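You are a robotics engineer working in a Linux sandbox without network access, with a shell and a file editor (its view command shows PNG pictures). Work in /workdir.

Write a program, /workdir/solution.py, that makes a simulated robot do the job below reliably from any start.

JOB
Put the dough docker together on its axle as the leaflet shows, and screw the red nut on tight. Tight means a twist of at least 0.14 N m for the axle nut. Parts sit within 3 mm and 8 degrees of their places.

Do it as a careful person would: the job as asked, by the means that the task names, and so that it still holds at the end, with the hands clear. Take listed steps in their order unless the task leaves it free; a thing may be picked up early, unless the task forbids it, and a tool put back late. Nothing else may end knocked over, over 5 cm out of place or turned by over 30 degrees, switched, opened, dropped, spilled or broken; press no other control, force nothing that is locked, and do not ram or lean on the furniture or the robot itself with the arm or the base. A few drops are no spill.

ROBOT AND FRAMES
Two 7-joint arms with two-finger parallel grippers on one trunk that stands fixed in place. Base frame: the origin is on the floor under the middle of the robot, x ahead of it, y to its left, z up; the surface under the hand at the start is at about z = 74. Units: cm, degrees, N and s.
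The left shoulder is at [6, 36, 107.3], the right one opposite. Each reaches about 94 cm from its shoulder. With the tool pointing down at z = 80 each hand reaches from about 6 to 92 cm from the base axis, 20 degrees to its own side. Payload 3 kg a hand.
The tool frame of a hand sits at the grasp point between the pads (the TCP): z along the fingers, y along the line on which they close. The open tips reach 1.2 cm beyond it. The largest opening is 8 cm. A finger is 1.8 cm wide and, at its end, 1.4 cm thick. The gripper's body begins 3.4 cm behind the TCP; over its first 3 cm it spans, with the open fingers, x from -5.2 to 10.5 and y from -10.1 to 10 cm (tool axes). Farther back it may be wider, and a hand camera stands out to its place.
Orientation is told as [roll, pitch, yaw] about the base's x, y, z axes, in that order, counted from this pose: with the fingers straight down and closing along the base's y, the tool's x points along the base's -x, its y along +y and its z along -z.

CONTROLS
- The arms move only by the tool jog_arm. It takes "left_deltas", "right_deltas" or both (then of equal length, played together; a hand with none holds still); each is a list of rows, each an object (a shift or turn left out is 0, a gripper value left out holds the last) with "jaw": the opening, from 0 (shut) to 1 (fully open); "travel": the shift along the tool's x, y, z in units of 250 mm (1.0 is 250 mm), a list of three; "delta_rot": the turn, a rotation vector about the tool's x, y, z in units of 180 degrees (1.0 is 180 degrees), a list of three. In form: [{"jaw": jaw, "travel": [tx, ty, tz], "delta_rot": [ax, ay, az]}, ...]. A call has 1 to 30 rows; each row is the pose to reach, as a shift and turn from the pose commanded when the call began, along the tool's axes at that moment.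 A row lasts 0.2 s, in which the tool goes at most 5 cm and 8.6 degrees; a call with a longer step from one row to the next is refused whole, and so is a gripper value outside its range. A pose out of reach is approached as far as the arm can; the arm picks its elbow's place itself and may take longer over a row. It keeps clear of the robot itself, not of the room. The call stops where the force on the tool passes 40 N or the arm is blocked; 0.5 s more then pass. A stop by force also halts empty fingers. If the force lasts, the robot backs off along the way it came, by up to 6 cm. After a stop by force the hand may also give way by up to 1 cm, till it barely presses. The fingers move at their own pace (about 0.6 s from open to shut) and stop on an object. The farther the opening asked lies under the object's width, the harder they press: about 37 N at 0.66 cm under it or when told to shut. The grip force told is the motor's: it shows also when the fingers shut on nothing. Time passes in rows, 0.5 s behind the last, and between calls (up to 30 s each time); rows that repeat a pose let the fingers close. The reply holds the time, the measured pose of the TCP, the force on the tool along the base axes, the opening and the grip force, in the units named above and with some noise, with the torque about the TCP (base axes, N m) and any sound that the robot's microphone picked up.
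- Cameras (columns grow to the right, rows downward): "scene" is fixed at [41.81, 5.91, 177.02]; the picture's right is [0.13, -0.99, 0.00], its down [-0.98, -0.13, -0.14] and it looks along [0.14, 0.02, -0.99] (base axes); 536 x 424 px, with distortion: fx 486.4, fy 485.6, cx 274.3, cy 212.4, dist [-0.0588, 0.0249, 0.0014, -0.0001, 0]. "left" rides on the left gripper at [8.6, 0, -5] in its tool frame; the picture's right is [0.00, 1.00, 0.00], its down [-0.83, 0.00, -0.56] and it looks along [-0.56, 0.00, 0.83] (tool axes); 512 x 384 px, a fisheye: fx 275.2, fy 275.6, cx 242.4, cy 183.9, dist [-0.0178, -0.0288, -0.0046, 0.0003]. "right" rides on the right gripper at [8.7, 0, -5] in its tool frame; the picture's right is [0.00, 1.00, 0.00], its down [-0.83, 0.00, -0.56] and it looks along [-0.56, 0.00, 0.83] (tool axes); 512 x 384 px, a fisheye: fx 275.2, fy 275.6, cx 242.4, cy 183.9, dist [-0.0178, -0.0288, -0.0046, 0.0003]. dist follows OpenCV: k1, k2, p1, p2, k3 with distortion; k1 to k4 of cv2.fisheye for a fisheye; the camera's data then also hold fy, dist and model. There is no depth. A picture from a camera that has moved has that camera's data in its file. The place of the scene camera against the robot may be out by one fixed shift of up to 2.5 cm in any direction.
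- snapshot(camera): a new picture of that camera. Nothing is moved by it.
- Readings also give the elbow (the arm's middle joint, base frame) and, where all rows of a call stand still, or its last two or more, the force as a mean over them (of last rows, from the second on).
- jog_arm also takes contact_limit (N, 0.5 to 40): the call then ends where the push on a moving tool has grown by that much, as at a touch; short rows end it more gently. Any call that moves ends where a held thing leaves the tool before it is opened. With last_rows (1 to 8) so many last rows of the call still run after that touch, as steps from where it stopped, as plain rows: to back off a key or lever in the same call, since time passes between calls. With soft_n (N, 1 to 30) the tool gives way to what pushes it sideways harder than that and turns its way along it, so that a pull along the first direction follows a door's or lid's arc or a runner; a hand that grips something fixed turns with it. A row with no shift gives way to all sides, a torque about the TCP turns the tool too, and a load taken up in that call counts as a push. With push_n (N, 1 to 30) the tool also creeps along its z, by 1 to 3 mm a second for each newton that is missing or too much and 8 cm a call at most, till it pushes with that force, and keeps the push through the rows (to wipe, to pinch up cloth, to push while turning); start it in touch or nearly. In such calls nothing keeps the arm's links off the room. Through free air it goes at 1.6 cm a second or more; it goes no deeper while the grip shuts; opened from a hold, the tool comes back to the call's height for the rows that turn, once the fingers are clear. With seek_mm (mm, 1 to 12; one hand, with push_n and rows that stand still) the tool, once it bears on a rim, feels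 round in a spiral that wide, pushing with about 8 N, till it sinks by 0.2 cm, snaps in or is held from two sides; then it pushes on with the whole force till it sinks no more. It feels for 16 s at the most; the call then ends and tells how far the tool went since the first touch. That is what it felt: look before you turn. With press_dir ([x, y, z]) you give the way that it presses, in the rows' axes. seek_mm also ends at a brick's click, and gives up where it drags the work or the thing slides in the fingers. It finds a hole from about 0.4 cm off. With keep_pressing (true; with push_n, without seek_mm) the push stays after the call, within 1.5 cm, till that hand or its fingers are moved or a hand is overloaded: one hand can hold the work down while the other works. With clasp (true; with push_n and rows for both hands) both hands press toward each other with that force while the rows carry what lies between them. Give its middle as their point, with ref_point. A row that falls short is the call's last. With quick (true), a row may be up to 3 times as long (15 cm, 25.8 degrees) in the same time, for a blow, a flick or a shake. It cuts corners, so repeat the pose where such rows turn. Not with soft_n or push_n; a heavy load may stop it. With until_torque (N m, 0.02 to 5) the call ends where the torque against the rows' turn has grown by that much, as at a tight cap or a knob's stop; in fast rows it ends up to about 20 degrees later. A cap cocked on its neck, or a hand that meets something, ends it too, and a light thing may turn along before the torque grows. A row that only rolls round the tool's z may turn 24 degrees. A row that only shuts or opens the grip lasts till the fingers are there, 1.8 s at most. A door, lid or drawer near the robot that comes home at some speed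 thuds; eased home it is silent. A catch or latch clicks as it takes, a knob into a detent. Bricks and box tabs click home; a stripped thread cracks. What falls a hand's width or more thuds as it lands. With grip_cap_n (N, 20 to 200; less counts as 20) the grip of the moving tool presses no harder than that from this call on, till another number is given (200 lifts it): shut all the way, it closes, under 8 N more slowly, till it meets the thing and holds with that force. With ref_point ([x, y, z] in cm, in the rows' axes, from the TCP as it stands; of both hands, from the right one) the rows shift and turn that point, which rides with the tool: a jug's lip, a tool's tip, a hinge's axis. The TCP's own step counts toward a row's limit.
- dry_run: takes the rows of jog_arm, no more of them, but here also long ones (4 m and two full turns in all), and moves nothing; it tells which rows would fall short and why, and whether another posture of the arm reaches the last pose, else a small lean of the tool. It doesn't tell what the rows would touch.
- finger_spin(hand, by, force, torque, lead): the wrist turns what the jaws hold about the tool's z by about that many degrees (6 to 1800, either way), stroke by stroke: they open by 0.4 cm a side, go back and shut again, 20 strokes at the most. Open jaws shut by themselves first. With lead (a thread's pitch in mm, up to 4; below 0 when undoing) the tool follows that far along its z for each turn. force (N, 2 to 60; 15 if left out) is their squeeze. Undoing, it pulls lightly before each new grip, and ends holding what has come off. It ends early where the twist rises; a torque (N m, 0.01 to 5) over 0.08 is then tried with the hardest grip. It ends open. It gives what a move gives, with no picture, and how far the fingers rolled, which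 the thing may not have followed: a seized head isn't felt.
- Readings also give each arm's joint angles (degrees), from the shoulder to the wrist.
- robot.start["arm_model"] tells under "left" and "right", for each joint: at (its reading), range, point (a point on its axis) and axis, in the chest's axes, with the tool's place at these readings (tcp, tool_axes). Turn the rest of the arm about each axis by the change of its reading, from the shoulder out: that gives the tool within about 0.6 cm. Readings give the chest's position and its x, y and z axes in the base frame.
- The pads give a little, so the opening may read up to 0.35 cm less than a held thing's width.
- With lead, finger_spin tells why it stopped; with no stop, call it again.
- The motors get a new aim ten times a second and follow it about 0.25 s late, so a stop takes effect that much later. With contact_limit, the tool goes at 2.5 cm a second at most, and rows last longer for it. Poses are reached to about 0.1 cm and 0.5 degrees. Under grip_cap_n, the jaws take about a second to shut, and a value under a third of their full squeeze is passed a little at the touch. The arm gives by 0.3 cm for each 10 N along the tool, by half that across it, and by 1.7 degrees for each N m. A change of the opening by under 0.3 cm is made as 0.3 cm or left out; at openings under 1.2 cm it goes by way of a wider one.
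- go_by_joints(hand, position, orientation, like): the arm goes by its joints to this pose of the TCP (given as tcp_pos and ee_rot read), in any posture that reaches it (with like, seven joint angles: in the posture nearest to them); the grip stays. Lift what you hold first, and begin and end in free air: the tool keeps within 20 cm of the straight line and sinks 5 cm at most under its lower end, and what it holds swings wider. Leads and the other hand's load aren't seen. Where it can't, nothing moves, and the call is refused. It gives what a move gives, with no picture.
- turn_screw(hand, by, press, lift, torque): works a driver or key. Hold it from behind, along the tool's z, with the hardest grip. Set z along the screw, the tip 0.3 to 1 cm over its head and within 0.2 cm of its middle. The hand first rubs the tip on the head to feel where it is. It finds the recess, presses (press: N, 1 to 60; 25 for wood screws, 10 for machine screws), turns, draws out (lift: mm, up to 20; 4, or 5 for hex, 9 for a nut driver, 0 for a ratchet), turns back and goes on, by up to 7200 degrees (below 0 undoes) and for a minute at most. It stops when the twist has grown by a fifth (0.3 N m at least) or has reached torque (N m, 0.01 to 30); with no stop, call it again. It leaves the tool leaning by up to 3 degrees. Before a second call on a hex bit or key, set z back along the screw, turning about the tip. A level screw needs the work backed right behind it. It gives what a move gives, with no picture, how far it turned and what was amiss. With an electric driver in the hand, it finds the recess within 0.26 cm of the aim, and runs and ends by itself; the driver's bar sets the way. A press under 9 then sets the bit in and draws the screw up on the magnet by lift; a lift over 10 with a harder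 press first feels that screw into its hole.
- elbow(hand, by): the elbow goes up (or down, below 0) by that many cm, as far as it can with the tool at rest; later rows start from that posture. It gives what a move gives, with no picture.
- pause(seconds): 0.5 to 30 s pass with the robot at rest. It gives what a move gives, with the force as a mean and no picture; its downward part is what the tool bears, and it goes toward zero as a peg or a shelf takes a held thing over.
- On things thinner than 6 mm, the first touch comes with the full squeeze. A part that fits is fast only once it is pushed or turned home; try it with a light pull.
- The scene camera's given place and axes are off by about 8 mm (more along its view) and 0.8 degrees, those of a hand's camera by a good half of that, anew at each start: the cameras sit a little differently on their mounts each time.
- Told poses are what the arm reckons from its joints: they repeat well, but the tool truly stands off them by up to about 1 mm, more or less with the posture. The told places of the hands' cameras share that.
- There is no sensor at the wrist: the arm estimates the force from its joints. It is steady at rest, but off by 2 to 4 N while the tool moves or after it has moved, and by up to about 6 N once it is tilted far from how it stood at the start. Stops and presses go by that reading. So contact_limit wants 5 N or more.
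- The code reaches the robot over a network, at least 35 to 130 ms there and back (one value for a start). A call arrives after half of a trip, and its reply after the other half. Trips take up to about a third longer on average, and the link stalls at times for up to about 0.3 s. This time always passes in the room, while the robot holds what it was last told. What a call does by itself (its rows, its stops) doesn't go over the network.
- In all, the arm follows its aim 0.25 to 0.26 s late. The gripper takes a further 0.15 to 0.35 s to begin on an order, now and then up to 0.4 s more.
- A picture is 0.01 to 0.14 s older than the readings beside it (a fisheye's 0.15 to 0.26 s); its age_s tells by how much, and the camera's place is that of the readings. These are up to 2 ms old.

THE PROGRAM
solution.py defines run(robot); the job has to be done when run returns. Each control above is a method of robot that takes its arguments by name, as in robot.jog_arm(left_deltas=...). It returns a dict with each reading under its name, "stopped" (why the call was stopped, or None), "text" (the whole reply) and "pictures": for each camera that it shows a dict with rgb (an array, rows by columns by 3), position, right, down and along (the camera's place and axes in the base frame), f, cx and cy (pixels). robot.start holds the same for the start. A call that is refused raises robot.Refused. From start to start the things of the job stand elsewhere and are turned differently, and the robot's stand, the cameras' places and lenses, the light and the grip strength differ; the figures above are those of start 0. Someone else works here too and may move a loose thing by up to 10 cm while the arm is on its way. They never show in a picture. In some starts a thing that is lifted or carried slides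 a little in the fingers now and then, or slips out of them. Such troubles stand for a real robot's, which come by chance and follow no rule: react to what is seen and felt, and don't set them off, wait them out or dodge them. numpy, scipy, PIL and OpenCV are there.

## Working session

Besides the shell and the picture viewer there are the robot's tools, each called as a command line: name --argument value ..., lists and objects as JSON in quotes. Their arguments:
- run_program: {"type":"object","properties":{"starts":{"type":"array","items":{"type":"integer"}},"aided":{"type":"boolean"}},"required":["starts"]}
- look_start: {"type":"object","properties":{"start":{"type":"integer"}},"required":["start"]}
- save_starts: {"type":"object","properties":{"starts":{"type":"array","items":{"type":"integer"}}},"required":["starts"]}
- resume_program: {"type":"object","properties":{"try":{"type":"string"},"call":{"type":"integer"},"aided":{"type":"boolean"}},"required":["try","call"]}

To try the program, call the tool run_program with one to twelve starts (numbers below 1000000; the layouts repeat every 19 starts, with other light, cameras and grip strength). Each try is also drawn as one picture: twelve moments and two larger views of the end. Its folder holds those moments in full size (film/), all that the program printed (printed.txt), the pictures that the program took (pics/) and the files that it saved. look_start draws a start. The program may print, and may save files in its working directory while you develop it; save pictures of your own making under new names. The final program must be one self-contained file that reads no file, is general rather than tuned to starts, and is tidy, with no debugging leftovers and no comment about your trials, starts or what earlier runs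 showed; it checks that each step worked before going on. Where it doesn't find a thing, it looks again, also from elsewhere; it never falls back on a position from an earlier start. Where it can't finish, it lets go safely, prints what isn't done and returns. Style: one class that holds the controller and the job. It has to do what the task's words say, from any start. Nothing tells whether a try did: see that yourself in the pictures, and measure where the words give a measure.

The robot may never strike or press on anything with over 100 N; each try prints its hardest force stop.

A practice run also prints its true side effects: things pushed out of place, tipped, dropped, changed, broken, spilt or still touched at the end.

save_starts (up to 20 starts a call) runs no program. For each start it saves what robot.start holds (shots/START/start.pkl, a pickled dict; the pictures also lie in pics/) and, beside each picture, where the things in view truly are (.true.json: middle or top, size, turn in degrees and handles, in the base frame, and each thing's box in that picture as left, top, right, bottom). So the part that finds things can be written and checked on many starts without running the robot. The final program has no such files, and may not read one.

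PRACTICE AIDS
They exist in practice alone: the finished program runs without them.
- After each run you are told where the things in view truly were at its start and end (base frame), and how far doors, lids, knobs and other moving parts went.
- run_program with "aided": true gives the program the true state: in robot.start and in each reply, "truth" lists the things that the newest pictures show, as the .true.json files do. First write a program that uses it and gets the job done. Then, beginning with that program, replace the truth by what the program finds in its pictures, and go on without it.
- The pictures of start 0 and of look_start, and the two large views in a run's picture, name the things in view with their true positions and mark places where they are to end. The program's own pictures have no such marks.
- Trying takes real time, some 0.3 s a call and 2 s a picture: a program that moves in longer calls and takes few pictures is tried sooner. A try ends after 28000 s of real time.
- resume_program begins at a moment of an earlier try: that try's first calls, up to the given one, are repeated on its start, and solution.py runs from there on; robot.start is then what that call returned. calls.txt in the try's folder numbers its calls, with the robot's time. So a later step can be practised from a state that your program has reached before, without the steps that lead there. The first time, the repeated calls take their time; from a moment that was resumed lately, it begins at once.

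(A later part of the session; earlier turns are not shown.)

View /workdir/runs/032_start302/film.png

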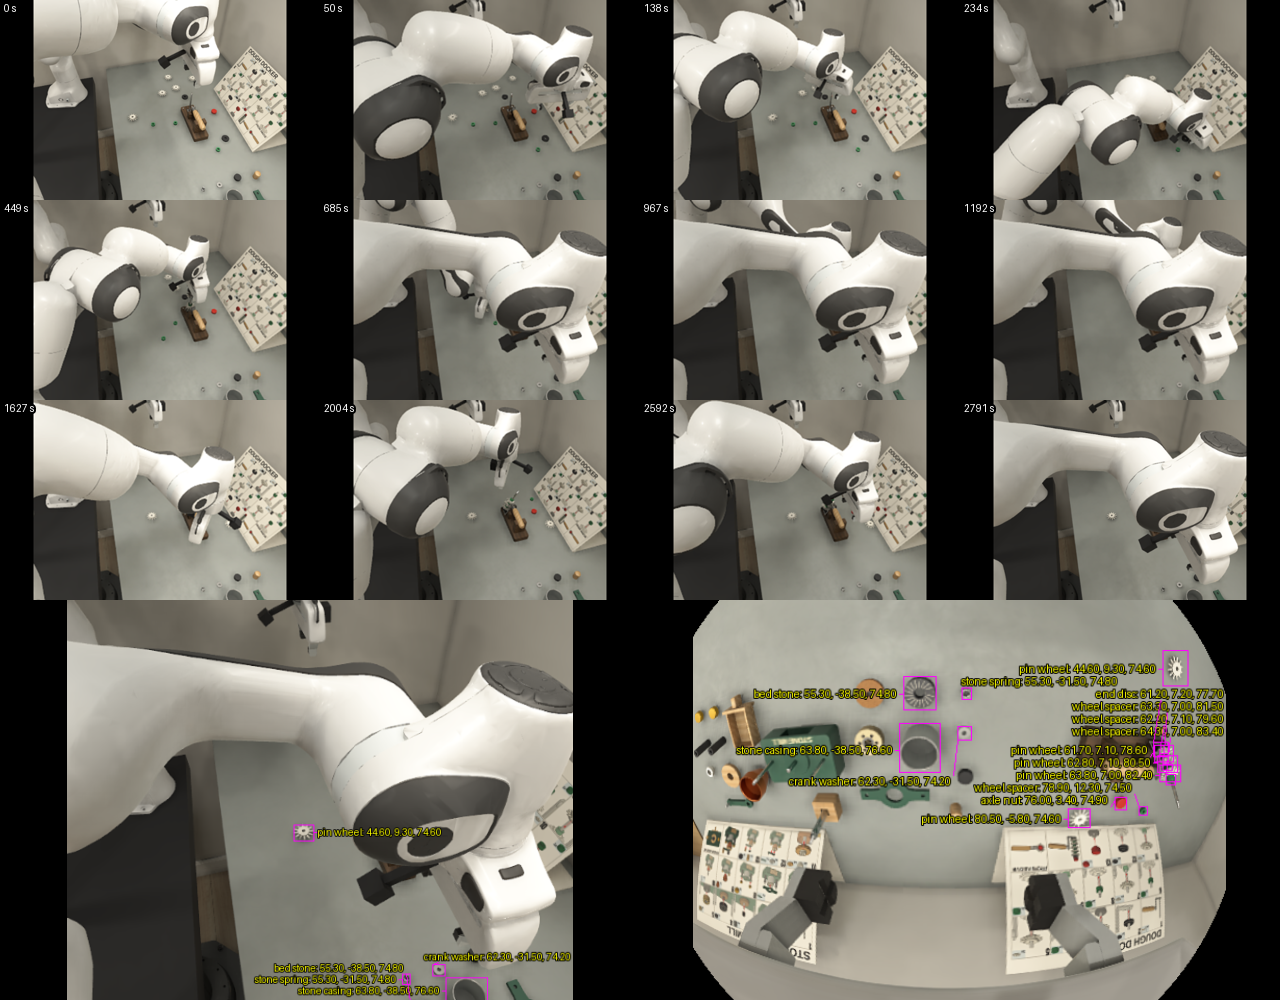

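```bash
cd /workdir; cat dev/main.py | sed -n 1,520p
```

```text
"""Assembles the dough docker on its axle and screws the red nut on tight.

Lengths are in cm and in the base frame. A hand pose is (x, y, z, yaw, tilt): the tilt turns the
hand about the line on which its fingers close, camera side up.
"""
from collections import namedtuple
from types import SimpleNamespace as Record

import cv2
import numpy as np
from scipy import ndimage
from scipy.optimize import least_squares
from scipy.spatial.transform import Rotation

# The job
ORDER = ['disc'] + ['wheel', 'spacer'] * 4 + ['wheel', 'disc', 'nut']
# Outer and body radius, height of the body's underside and top, bore radius, width in the fingers,
# mix of colours that shows it best, misfit allowed in a picture, and the leans at which it can rest.
Shape = namedtuple('Shape', 'radius body under height bore width channel misfit leans')
SHAPES = {
    'disc': Shape(1.65, 1.65, 0, 0.8, 0.45, 3.25, (1, 1, 1), .34, ()),
    'wheel': Shape(2.5, 1.48, 0, 1.2, 0.47, 4.75, (1, 1, 1), .5, ()),
    'spacer': Shape(0.9, 0.93, 0, 1.0, 0.45, 1.75, (-1, 1, 0), .25, (0, 90)),
    'nut': Shape(1.35, 1.35, 0.55, 1.7, 0, 2.65, (1, -1, 0), .15, (0, 35, 90, 180)),
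}
BOSS_RADIUS = 0.65
TABLE = 74.0
AXLE_FOOT, THREAD_FOOT, AXLE_TIP = TABLE + 2.55, TABLE + 14.1, TABLE + 15.4
AXLE_RADIUS = 0.39
OVER_AXLE = AXLE_TIP + 4  # height at which the hand carries a part over the tip
THREAD_PITCH_MM = 1.0
TIGHT_TORQUE = 0.22
# Blocks of the stand and frame: from and to (along the handle, from the axle), half width, height.
STAND_BLOCKS = [(-3.5, 16.6, 3.5, 2.2), (3.3, 5.2, 2.5, 6.2), (3.5, 16.1, 1.3, 9.6), (11.4, 13.9, 2.75, 9.3)]
LEAFLET_WIDTH, LEAFLET_DEPTH, LEAFLET_HEIGHT = 42.0, 19.3, 26.5
# Distances from the axle: to the walls, to the other kit's tall things, and as far as a part may stray.
WALL_BEHIND, WALL_BESIDE, OTHER_KIT, WORK_RADIUS = 40.0, 49.5, 55.0, 45.0

# The robot
SIDE = {'left': 1, 'right': -1}
UPPER_ARM, FOREARM, WRIST_OFFSET, WRIST_TO_TCP = 32.66, 39.27, 8.8, 20.7
PALM_DEPTH, TIP_LENGTH, TIP_HALF_WIDTH = 3.4, 1.2, 0.65
CAMERA_IN_TOOL = np.array([8.6, 0, -5])
FINGER_ROW = 245
MOST_ROWS = 30
TILTS = np.arange(-35, 46, 5)
EASY = 4  # the most that a grasp may cost and still count as easy
# Poses for the left hand; the right hand takes their mirror images.
PARK = (53, 35, 112, 0, 0)
SURVEY = [(52, 22, 102, 0, 18), (68, 14, 102, 0, 12), (74, 24, 102, 0, -5), (68, 26, 102, -80, 15)]

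# The map of the table
CELL = 0.2
CORNER = np.array([20.0, -65.0])
GRID = np.stack(np.mgrid[:475, :650], -1) * CELL + CORNER


def at_height(xy, z):
    z = np.broadcast_to(z, np.shape(xy)[:-1])
    return np.concatenate([xy, z[..., None]], -1)


def length(vectors):
    return np.linalg.norm(vectors, axis=-1)


def unit(vectors):
    return vectors / length(vectors)[..., None]


def heading(degrees):
    return np.stack([np.cos(np.radians(degrees)), np.sin(np.radians(degrees))], -1)


def lattice(*axes):
    return np.stack(np.meshgrid(*axes, indexing='ij'), -1).reshape(-1, len(axes)).astype(float)


# ---------------------------------------------------------------- hand cameras

def make_view(hand, picture, mount):
    """A picture with its camera; mount is the camera's shift and turn from where it is told to be."""
    axes = np.column_stack([picture['right'], picture['down'], picture['along']])
    warmth = np.log(cv2.blur(np.float32(picture['rgb']), (5, 5)) + 8) @ [1, 0, -1]
    mostly_table = np.s_[10:FINGER_ROW:8, 100:400:8]
    told = Record(hand=hand, rgb=picture['rgb'], lens=picture['dist'], told_eye=np.array(picture['position']),
                  told_axes=axes, focal=np.array([picture['f'], picture['fy']]),
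                  middle=np.array([picture['cx'], picture['cy']]),
                  white=np.median(picture['rgb'][mostly_table], (0, 1)) + 1,
                  brown=ndimage.binary_dilation(warmth > np.percentile(warmth[mostly_table], 30) + .2, iterations=3))
    return remount(told, mount)


def remount(view, mount):
    view.eye = view.told_eye + view.told_axes @ mount[:3]
    view.axes = view.told_axes @ Rotation.from_rotvec(mount[3:]).as_matrix()
    return view


def lens_stretch(view, angle):
    return np.polyval([*view.lens[::-1], 1], np.minimum(angle, 1.2) ** 2)


def project(view, points):
    local = (points - view.eye) @ view.axes
    off_axis = np.hypot(local[..., :1], local[..., 1:2]) + 1e-9
    angle = np.arctan2(off_axis, local[..., 2:])
    return view.middle + view.focal * local[..., :2] / off_axis * angle * lens_stretch(view, angle)


def rays(view, pixels):
    flat = (pixels - view.middle) / view.focal
    angle = radius = np.hypot(flat[..., :1], flat[..., 1:]) + 1e-9
    for _ in range(6):
        angle = radius / lens_stretch(view, angle)
    return np.concatenate([flat / radius * np.sin(angle), np.cos(angle)], -1) @ view.axes.T


def in_frame(view, pixels, margin=1):
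    return ((pixels > margin).all(-1) & (pixels[..., 1] < FINGER_ROW - margin)
            & (length(pixels - view.middle) < 245 - margin))


def tint_at(view, pixels):
    """Log colour at a 2D array of pixels, relative to the table's usual colour."""
    colour = cv2.remap(np.float32(view.rgb), np.float32(pixels), None, cv2.INTER_LINEAR)
    return np.log((colour + 8) / np.float32(view.white + 8))


def from_above(view, z):
    """The picture redrawn on GRID as if all things lay at height z, and where it is valid."""
    pixels = project(view, at_height(GRID, z))
    return tint_at(view, pixels), in_frame(view, pixels) & (length(GRID - view.eye[:2]) < 1.6 * (view.eye[2] - z))


# ---------------------------------------------------------------- finding the parts

def ring_mean(image, inner, outer, weight=np.ones_like):
    x, y = np.mgrid[-16:17, -16:17] * CELL
    ring = np.clip(np.minimum(np.hypot(x, y) - inner, outer - np.hypot(x, y)) / CELL + .5, 0, 1)
    return cv2.filter2D(image, -1, np.float32(ring * weight(np.arctan2(y, x)) / ring.sum()))


def colour_cues(tint):
    """How much each colour looks like a spacer, the nut or an end disc, from 0 to 1."""
    redness = tint @ np.float32([1, -2, 1])
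    darkness = -tint.mean(-1) - 1.5 * abs(tint[..., 0] - tint[..., 2]) - abs(redness)
    return {'spacer': np.clip(-redness / .5, 0, 1), 'nut': np.clip(redness / .6, 0, 1),
            'disc': np.clip(darkness / .35, 0, 1)}


def likely_parts(view):
    """Spots of a part's colour and size, and rings of twelve pins."""
    tint, valid = from_above(view, TABLE + .7)
    nearest = ndimage.distance_transform_edt(~valid[::2, ::2], return_distances=False, return_indices=True)
    table = cv2.medianBlur(np.uint8(np.clip(tint[::2, ::2][tuple(nearest)] * 80 + 160.5, 0, 255)), 35)
    tint = (tint - (cv2.resize(np.float32(table), valid.shape[::-1]) - 160) / 80) * valid[..., None]
    scores = {}
    for kind, cue in colour_cues(tint).items():
        shape = SHAPES[kind]
        scores[kind] = ring_mean(cue, shape.bore - .1, shape.body) - ring_mean(cue, shape.body + .4, shape.body + 1)
    light = tint.mean(-1)
    pins = (ring_mean(light, 1.7, 2.4, lambda angle: np.cos(12 * angle))
            + 1j * ring_mean(light, 1.7, 2.4, lambda angle: np.sin(12 * angle)))
    variance = ring_mean(light ** 2, 1.7, 2.4) - ring_mean(light, 1.7, 2.4) ** 2
    scores['wheel'] = 1.8 * abs(pins) / np.sqrt(abs(variance) + .001)
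    return [Record(kind=kind, foot=at_height(GRID[i, j], TABLE), spin=np.angle(pins[i, j]) / 12)
            for kind, score in scores.items()
            for i, j in np.argwhere(valid & (score > .55) & (score == ndimage.maximum_filter(score, 11)))]


def part_layers(shape, origin, slope, blur, spin, scale):
    """Soft masks of a part's surfaces for rays that pass origin + slope * height (x + iy, from its foot)."""
    def inside(depth):
        return .5 + .5 * np.tanh(depth / blur)

    top, bottom = origin + slope * (shape.height - .04), origin + slope * (shape.under + .04)
    share = (top.conj() * (top - bottom)).real / (abs(top - bottom) ** 2 + 1e-9)
    face = inside(shape.body * scale - abs(top))
    whole = inside(shape.body * scale - abs(top + (bottom - top) * np.clip(share, 0, 1)))
    ground = 1 - whole
    layers = [face, whole - face, ground, ground * origin.real, ground * origin.imag]
    if sum(shape.channel):
        shadow = np.exp(-np.maximum(abs(origin) - shape.body, 0) / .6)
        layers.append(ground * shadow)
    if shape.bore:
        mouth = inside(shape.bore - abs(top))
        layers += [mouth, mouth * inside(shape.bore - abs(bottom))]
    if shape.radius > shape.body:
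        level = origin + slope * shape.height / 2
        off_pin = abs(level) * abs((np.angle(level) - spin + np.pi / 12) % (np.pi / 6) - np.pi / 12)
        crown = inside(shape.radius - abs(level)) * inside(abs(level) - shape.body) * (1 - face)
        layers += [crown, crown * inside(.24 - .12 * (abs(level) - shape.body) - off_pin)]
    return np.column_stack(layers)


def match_shape(view, guess, margin, least_blur, sizing):
    """Matches the part's shape to the picture; None if it is not wholly in view."""
    shape = SHAPES[guess.kind]
    middle = guess.foot + [0, 0, shape.height / 2]
    pixel_size = length(middle - view.eye) / view.focal[0]
    span = int(1.3 * (shape.radius + .9) / pixel_size)
    steps = np.arange(-span, span + 1, 1 + span // 48)
    pixels = lattice(steps, steps) + project(view, middle).round()
    ray = rays(view, pixels)
    slope = (ray[:, 0] + 1j * ray[:, 1]) / ray[:, 2]
    origin = complex(*(view.eye - guess.foot)[:2]) + slope * (guess.foot[2] - view.eye[2])
    passes = np.minimum(abs(origin + slope * shape.under), abs(origin + slope * shape.height))
    near = passes < shape.radius + margin + 2 * pixel_size
    between_fingers = (abs(pixels - [view.middle[0], FINGER_ROW]) < [38, 70]).all(-1)
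    used = near & (in_frame(view, pixels) | between_fingers)
    in_view = used.sum() > .8 * near.sum()
    if guess.kind != 'nut':
        used[used] = ~view.brown[tuple(pixels[used, ::-1].astype(int).T)]
    if not in_view or used.sum() < max(.45 * near.sum(), 30):
        return None
    seen = view.rgb[tuple(pixels[used, ::-1].astype(int).T)] @ (shape.channel / view.white)

    def errors(x):
        layers = part_layers(shape, origin[used] - complex(*x[:2]), slope[used], max(1.4 * pixel_size, least_blur),
                             guess.spin + x[2], 1 + sizing * x[3])
        shades = np.linalg.solve(layers.T @ layers + 1e-3 * np.eye(layers.shape[1]), layers.T @ seen)
        return np.r_[(layers @ shades - seen) / (seen.std() + 1e-6), x[2:]]

    best = least_squares(errors, np.zeros(4), method='lm', xtol=1e-2, ftol=1e-3, max_nfev=60)
    foot = guess.foot + [*best.x[:2], 0]
    return Record(kind=guess.kind, foot=foot, spin=guess.spin + best.x[2], lean=0, toward=0, view=view,
                  pixel=project(view, foot + [0, 0, .7 * shape.height]),
                  misfit=best.fun.std(), oversize=best.x[3])


def fit_part(view, guess):
    """The part's exact place; it is sure if it matches one that lies flat and free. None if it is no such part."""
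    rough = match_shape(view, guess, .6, .2, False)
    part = rough and match_shape(view, rough, .3, 0, True)
    if not part or part.misfit > .7 or not -.4 < part.oversize < .3:
        return None
    part.sharp = part.misfit < SHAPES[part.kind].misfit
    part.sure = part.sharp and -.05 < part.oversize < .06
    if not part.sure:
        part.foot, part.spin = guess.foot, guess.spin
    return part


def sightings(view, expected=()):
    """The parts that a picture shows; it is searched all over, and closely where parts are expected."""
    seen = [part for part in (fit_part(view, guess) for guess in likely_parts(view)) if part]
    for guess in expected:
        if not any(length(part.foot - guess.foot) < 1 for part in seen):
            part = fit_part(view, guess)
            if part and part.sure and length(part.foot - guess.foot) < 1:
                seen.append(part)
    return seen


def find_lie(views, part):
    """Enters where and how a spacer or nut rests, if its outlines in several pictures agree on that."""
    shape, ways, outlines = SHAPES[part.kind], heading(np.arange(0, 360, 15)), []
    for view in views:
        pixels = np.stack(np.mgrid[-45:45:.5, -45:45:.5], -1) + project(view, part.foot + [0, 0, .8])
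        blobs = ndimage.label(colour_cues(tint_at(view, pixels))[part.kind] > .5)[0]
        blob = blobs == np.bincount(blobs[70:110, 70:110].ravel(), minlength=2)[1:].argmax() + 1
        if blob.any():
            outlines.append((view, (pixels[blob] @ ways.T).max(0)))
    if len(outlines) < 2:
        return
    rings = np.concatenate([at_height(radius * ways, z - (shape.under + shape.height) / 2) for radius, z in
                            [(shape.radius, shape.under), (shape.radius, shape.height), (BOSS_RADIUS, 0)]])
    fits = []
    for lean, toward in lattice(shape.leans, range(0, 360, 10)):
        body = Rotation.from_euler('yz', [lean, toward], degrees=True).apply(rings)
        body += part.foot - [0, 0, body[:, 2].min()]

        def errors(x):
            return np.ravel([(project(view, body + [*x[:2], 0]) @ ways.T).max(0) + np.tanh(x[2]) - outline
                             for view, outline in outlines])

        fit = least_squares(errors, np.zeros(3), method='lm', xtol=1e-2, ftol=1e-2)
        fits.append((np.sqrt(np.mean(fit.fun ** 2)), lean, toward, *fit.x[:2]))
    misfit, lean, toward, *shift = min(fits)
    if misfit < 1.5:
        part.foot, part.lean, part.toward, part.sure = part.foot + [*shift, 0], lean, toward, lean == 0


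def calibrate(seen, mount):
    """The camera mount with which all sightings of each part agree best. Moves the sightings to suit."""
    seen = sorted(seen, key=lambda part: length(part.foot - part.view.eye))
    for gate in (1.8, .5):
        groups = []
        for part in seen:
            same = [group for group in groups
                    if group[0].kind == part.kind and length(group[0].foot - part.foot) < gate]
            if same:
                same[0].append(part)
            else:
                groups.append([part])
        groups = [group for group in groups if len(group) > 1]
        if len(groups) < 3:
            break

        def errors(x):
            for view in {id(part.view): part.view for part in seen}.values():
                remount(view, x[:6])
            misses = [project(part.view, at_height(xy, TABLE + .7 * SHAPES[part.kind].height)) - part.pixel
                      for xy, group in zip(x[6:].reshape(-1, 2), groups) for part in group]
            return np.r_[np.ravel(misses), x[:3] / 2, x[3:6] / .04]

        first = np.r_[mount, np.ravel([group[0].foot[:2] for group in groups])]
        mount = least_squares(errors, first, loss='soft_l1', f_scale=.3, x_scale='jac', ftol=1e-4).x[:6]
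        for part in seen:
            ray, eye = rays(remount(part.view, mount), part.pixel), part.view.eye
            part.foot[:2] = (eye + ray * (TABLE + .7 * SHAPES[part.kind].height - eye[2]) / ray[2])[:2]
    return mount


# ---------------------------------------------------------------- finding the fixed things

def agreed_map(views, z, cue):
    """A map of cue(tint) at height z that most of the views bear out."""
    layers = []
    for view in views:
        tint, valid = from_above(view, z)
        layers.append(np.where(ndimage.binary_erosion(valid, iterations=4), cue(tint), np.inf))
    layers = np.sort(layers, 0)
    count = np.isfinite(layers).sum(0)
    return np.float32(np.where(count > 1, np.take_along_axis(layers, count[None] // 3, 0)[0], 0))


def best_box(image, size, margin, angles):
    """Score, middle and turn of the box (its size along y and x when unturned) that stands out most."""
    inner = np.round(np.array(size) / CELL / 2).astype(int) * 2 + 1
    outer = inner + 2 * round(margin / CELL)
    found = []
    for angle in angles:
        turn = cv2.getRotationMatrix2D((image.shape[1] / 2, image.shape[0] / 2), -float(angle), 1)
        turned = cv2.warpAffine(image, turn, image.shape[::-1])
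        inside, all_round = (cv2.boxFilter(turned, -1, box.tolist(), normalize=False) for box in (inner, outer))
        _, score, _, place = cv2.minMaxLoc(2 * inside - all_round)
        middle = (cv2.invertAffineTransform(turn) @ [*place, 1])[::-1] * CELL + CORNER
        found.append((score / inner.prod(), middle, angle))
    return max(found, key=lambda box: box[0])


def find_stand(views):
    """The axle's rough place and the way the handle points, from the wooden base and handle."""
    def wood(tint):
        return np.clip((tint[..., 0] - tint[..., 2]) / .2, 0, 1)

    start, end, half_width, height = STAND_BLOCKS[0]
    base, size = agreed_map(views, TABLE + height, wood), (end - start, 2 * half_width)
    angle = best_box(base, size, 2, range(0, 180, 4))[2]
    score, middle, angle = best_box(base, size, 2, range(angle - 3, angle + 4))
    if score < .5:
        return None
    handle = agreed_map(views, TABLE + 8.5, lambda tint: wood(tint) * np.clip(1 + tint[..., 0] / .3, 0, 1))
    way = max((heading(angle + 90), heading(angle - 90)),
              key=lambda way: handle[length(GRID - middle - 5 * way) < 4].sum())
    return middle - way * (start + end) / 2, way


def find_leaflet(views, axle):
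    """The leaflet as a sloping solid, from the straight foot of its bright face behind the stand."""
    def brightens(tint):
        return np.clip((np.roll(tint, -3, 0) - np.roll(tint, 1, 0)).mean(-1) / .2, 0, 1)

    behind = (abs(GRID - axle - [22, 0]) < [13, 45]).all(-1)
    edges = agreed_map(views, TABLE + .5, brightens) * behind
    score, middle, angle = best_box(edges, (LEAFLET_WIDTH, .6), .4, range(-20, 21))
    if score < .2:
        return []
    return [solid(middle + heading(angle) * LEAFLET_DEPTH / 2, TABLE + LEAFLET_HEIGHT / 2 + .5, way=heading(angle),
                  half=(LEAFLET_DEPTH / 2, LEAFLET_WIDTH / 2 + .5), rise=LEAFLET_HEIGHT / LEAFLET_DEPTH)]


def find_clutter(views):
    """Map cells with an outline of anything that stands on the table."""
    def contrast(tint):
        return length(cv2.morphologyEx(tint, cv2.MORPH_GRADIENT, np.ones((4, 4))))

    return ndimage.binary_opening(agreed_map(views, TABLE + .8, contrast) > .4)


def find_axle(views, axle):
    """The place near the rough one where all views show both side edges of the shaft, and none just outside them."""
    offsets, heights = np.arange(-160, 161) / 100, np.linspace(THREAD_FOOT - 10, THREAD_FOOT - .3, 40)
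    shifts, score = lattice(offsets[100:-100], offsets[100:-100]), 0
    for view in views:
        across = unit(axle - view.eye[:2])[::-1] * [-1, 1]
        strip = at_height(np.tile(axle + offsets[:, None] * across, (len(heights), 1, 1)), heights[:, None])
        change = length(ndimage.gaussian_filter(tint_at(view, project(view, strip)), (1.5, 4, 0), order=(0, 1, 0)))
        edge = change / (change + .005)
        edges, beside = (np.array([np.roll(edge, side * round(100 * radius), 1) for side in (-1, 1)])
                         for radius in (AXLE_RADIUS, AXLE_RADIUS + .15))
        score += np.interp(shifts @ across, offsets, (edges.prod(0) * (1 - beside.mean(0))).mean(0))
    return axle + shifts[score.argmax()]


# ---------------------------------------------------------------- room for the hand

def solid(middle, top, radius=0.0, half=(0, 0), way=(1, 0), rise=0.0):
    """An upright rounded box that stands on the table; its top may rise along its way."""
    return Record(middle=np.array(middle[:2]), top=top, radius=radius, half=half, way=np.array(way), rise=rise)


def distance_to(solids, points):
    nearest = np.full(points.shape[:-1], np.inf)
    for box in solids:
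        offset = points[..., :2] - box.middle
        along, across = offset @ box.way, offset @ [-box.way[1], box.way[0]]
        within = np.clip(along, -box.half[0], box.half[0])
        beside = np.hypot(along - within, np.maximum(abs(across) - box.half[1], 0)) - box.radius
        above = (points[..., 2] - box.top - box.rise * within) / np.hypot(1, box.rise)
        nearest = np.minimum(nearest, np.hypot(np.maximum(beside, 0), np.maximum(above, 0)))
    return nearest


def tool_axes(yaw, tilt, roll=0.0):
    angles = np.stack(np.broadcast_arrays(roll, tilt, yaw), -1)
    return Rotation.from_euler('xyz', angles, degrees=True).as_matrix() * [-1, 1, -1]


def hand_outline(opening):
    """Points on the fingers, palm, cable plug, camera and flange, in the tool frame."""
    fingers = np.r_[lattice([-.9, 0, .9], opening / 2 + np.array([0, .7, 1.4]), [TIP_LENGTH, 0]),
                    lattice([-1.1, 1.1], opening / 2 + np.array([0, 1.3, 2.6]), [-1.8])]
    across = np.linspace(-10.4, 10.4, 22)
    camera = [(x, y, z) for x, z in [(3, -8), (4.5, -8), (6, -7.4), (7.5, -6), (9, -5), (10.3, -5.6), (11.2, -8)]
              for y in (-1.6, -.5, .5, 1.6)]
    flange = [at_height(radius * heading(np.arange(0, 360, 12)), z)
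              for radius, z in [(4, -10.3), (5.3, -11.6), (5.3, -14)]]
    palm = np.r_[lattice(np.linspace(-2, 2, 5), across, [-PALM_DEPTH]), lattice([-2.6, 2.6], across, [-6, -8, -10])]
    plug = lattice([-3, -4.1, -5.2], [-2, -1, 0, 1, 2], [-4.5, -7])
    return np.concatenate([fingers, fingers * [1, -1, 1], palm, plug, camera, *flange])


def arm_posture(shoulder, poses):
    """Spare reach, wrist bend, wrist roll and the middles of the joints' housings for an elbow-up arm."""
    side, down = np.sign(shoulder[1]), tool_axes(poses[:, 3], poses[:, 4])[..., 2]
    head = poses[:, :3] - WRIST_TO_TCP * down
    back = shoulder - head
    wrist = head + WRIST_OFFSET * unit(back - down * (back * down).sum(-1, keepdims=True))
    span, out = length(wrist - shoulder), unit((wrist - shoulder) * [1, 1, 0])
    at_wrist = np.arccos(np.clip((FOREARM ** 2 + span ** 2 - UPPER_ARM ** 2) / (2 * FOREARM * span), -1, 1))
    pitch = np.arcsin((shoulder[2] - wrist[:, 2]) / span) + at_wrist
    bend = np.degrees(np.arctan2(-down[:, 2], (down * out).sum(-1)) - pitch)
    roll = side * (poses[:, 3] - np.degrees(np.arctan2(out[:, 1], out[:, 0])))
    up_arm = np.sin(pitch)[:, None] * [0, 0, 1] - np.cos(pitch)[:, None] * out
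    inward = side * unit(np.cross(up_arm, down))
    housings = np.stack([head] + [wrist + up * up_arm + aside * inward
                                  for up, aside in [(0, 0), (0, 7), (10, 6), (10, 0), (FOREARM, -6.5)]], 1)
    return UPPER_ARM + FOREARM - span, bend, roll, housings


def mirrored(hand, pose):
    return np.array(pose, float) * [1, SIDE[hand], 1, SIDE[hand], 1]


def grip_height(tilt):
    """Height of the TCP over a part's foot with which the fingertips just clear what it stands on."""
    return .25 + TIP_LENGTH * np.cos(np.radians(tilt)) + TIP_HALF_WIDTH * abs(np.sin(np.radians(tilt)))


def grips(part, upright):
    """Yaw, tilt, shift from the part's middle and cost of the ways to grip it."""
    shifts, tilts = ([0], [0]) if upright else (np.linspace(-1, 1, 5), TILTS)
    if part.kind != 'wheel':
        yaw, tilt, shift = lattice(range(-270, 241, 10), tilts, shifts).T
        return yaw, tilt, .9 * shift, 3 * abs(shift)
    # Upright pads centre a wheel on two pins each; a tilted pad is narrow and must meet a pin with its middle.
    turn, tilt, shift = lattice(range(-255, 256, 30 if upright else 15), tilts, shifts).T
    pin_tips = SHAPES['wheel'].radius * np.sin(np.radians(turn[:, None] % 30 + np.arange(-60, 61, 30)))
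    shift *= SHAPES['wheel'].radius / 2
    meets = abs(pin_tips - shift[:, None]).min(1) < .75 - abs(tilt) / 60
    return turn + np.degrees(part.spin) % 30, tilt, shift, np.where(meets, abs(shift) + 3 * (abs(tilt) > 30), np.inf)


def best_release(part, yaw, tilt):
    """For each grasp, the tilt at which to let the part go so that it stands best, and the cost of that."""
    lean, turn = np.radians(part.lean), np.radians(TILTS - tilt[:, None])
    ahead = np.sin(lean) * np.cos(np.radians(part.toward - yaw))[:, None]
    up = np.cos(lean) * np.cos(turn) - ahead * np.sin(turn)
    costs = np.degrees(np.arccos(np.clip(up if part.kind == 'nut' else abs(up), -1, 1))) / 8 + abs(TILTS) / 200
    return TILTS[costs.argmin(1)], costs.min(1)


def open_width(kind):
    return SHAPES[kind].width + 1.5


class DockerAssembly:
    """Moves the arms, keeps a map of the table and does the job."""

    def __init__(self, robot):
        self.robot = robot
        self.reading = robot.start
        self.pose, self.roll = {}, {}
        for hand in SIDE:
            self.take_pose_from_reading(hand)
        self.shoulder = {hand: np.add(robot.start['chest position'], robot.start['arm_model'][hand]['point'][0])
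                         for hand in SIDE}
        self.mount = {hand: np.zeros(6) for hand in SIDE}
        self.axle = {}
        self.failed = {hand: [] for hand in SIDE}
        self.parts, self.fixed = [], []
        self.clutter = np.zeros(GRID.shape[:2], bool)
        self.stack = None
        self.astray = None
        self.done = 0

    # ------------------------------------------------------------ moving

    def take_pose_from_reading(self, hand):
        x, y, z = self.reading[f'{hand}_tcp_pos']
        self.roll[hand], tilt, yaw = self.reading[f'{hand}_ee_rot']
        wound = SIDE[hand] * self.reading[f'{hand}_joint angles'][6]
        self.pose[hand] = np.array([x, y, z, yaw + 360 * round((wound - yaw) / 360), tilt])

    def jog(self, hand, rows, **options):
        self.reading = self.robot.jog_arm(**{f'{hand}_deltas': rows}, **options)
        return not self.reading['stopped']
```

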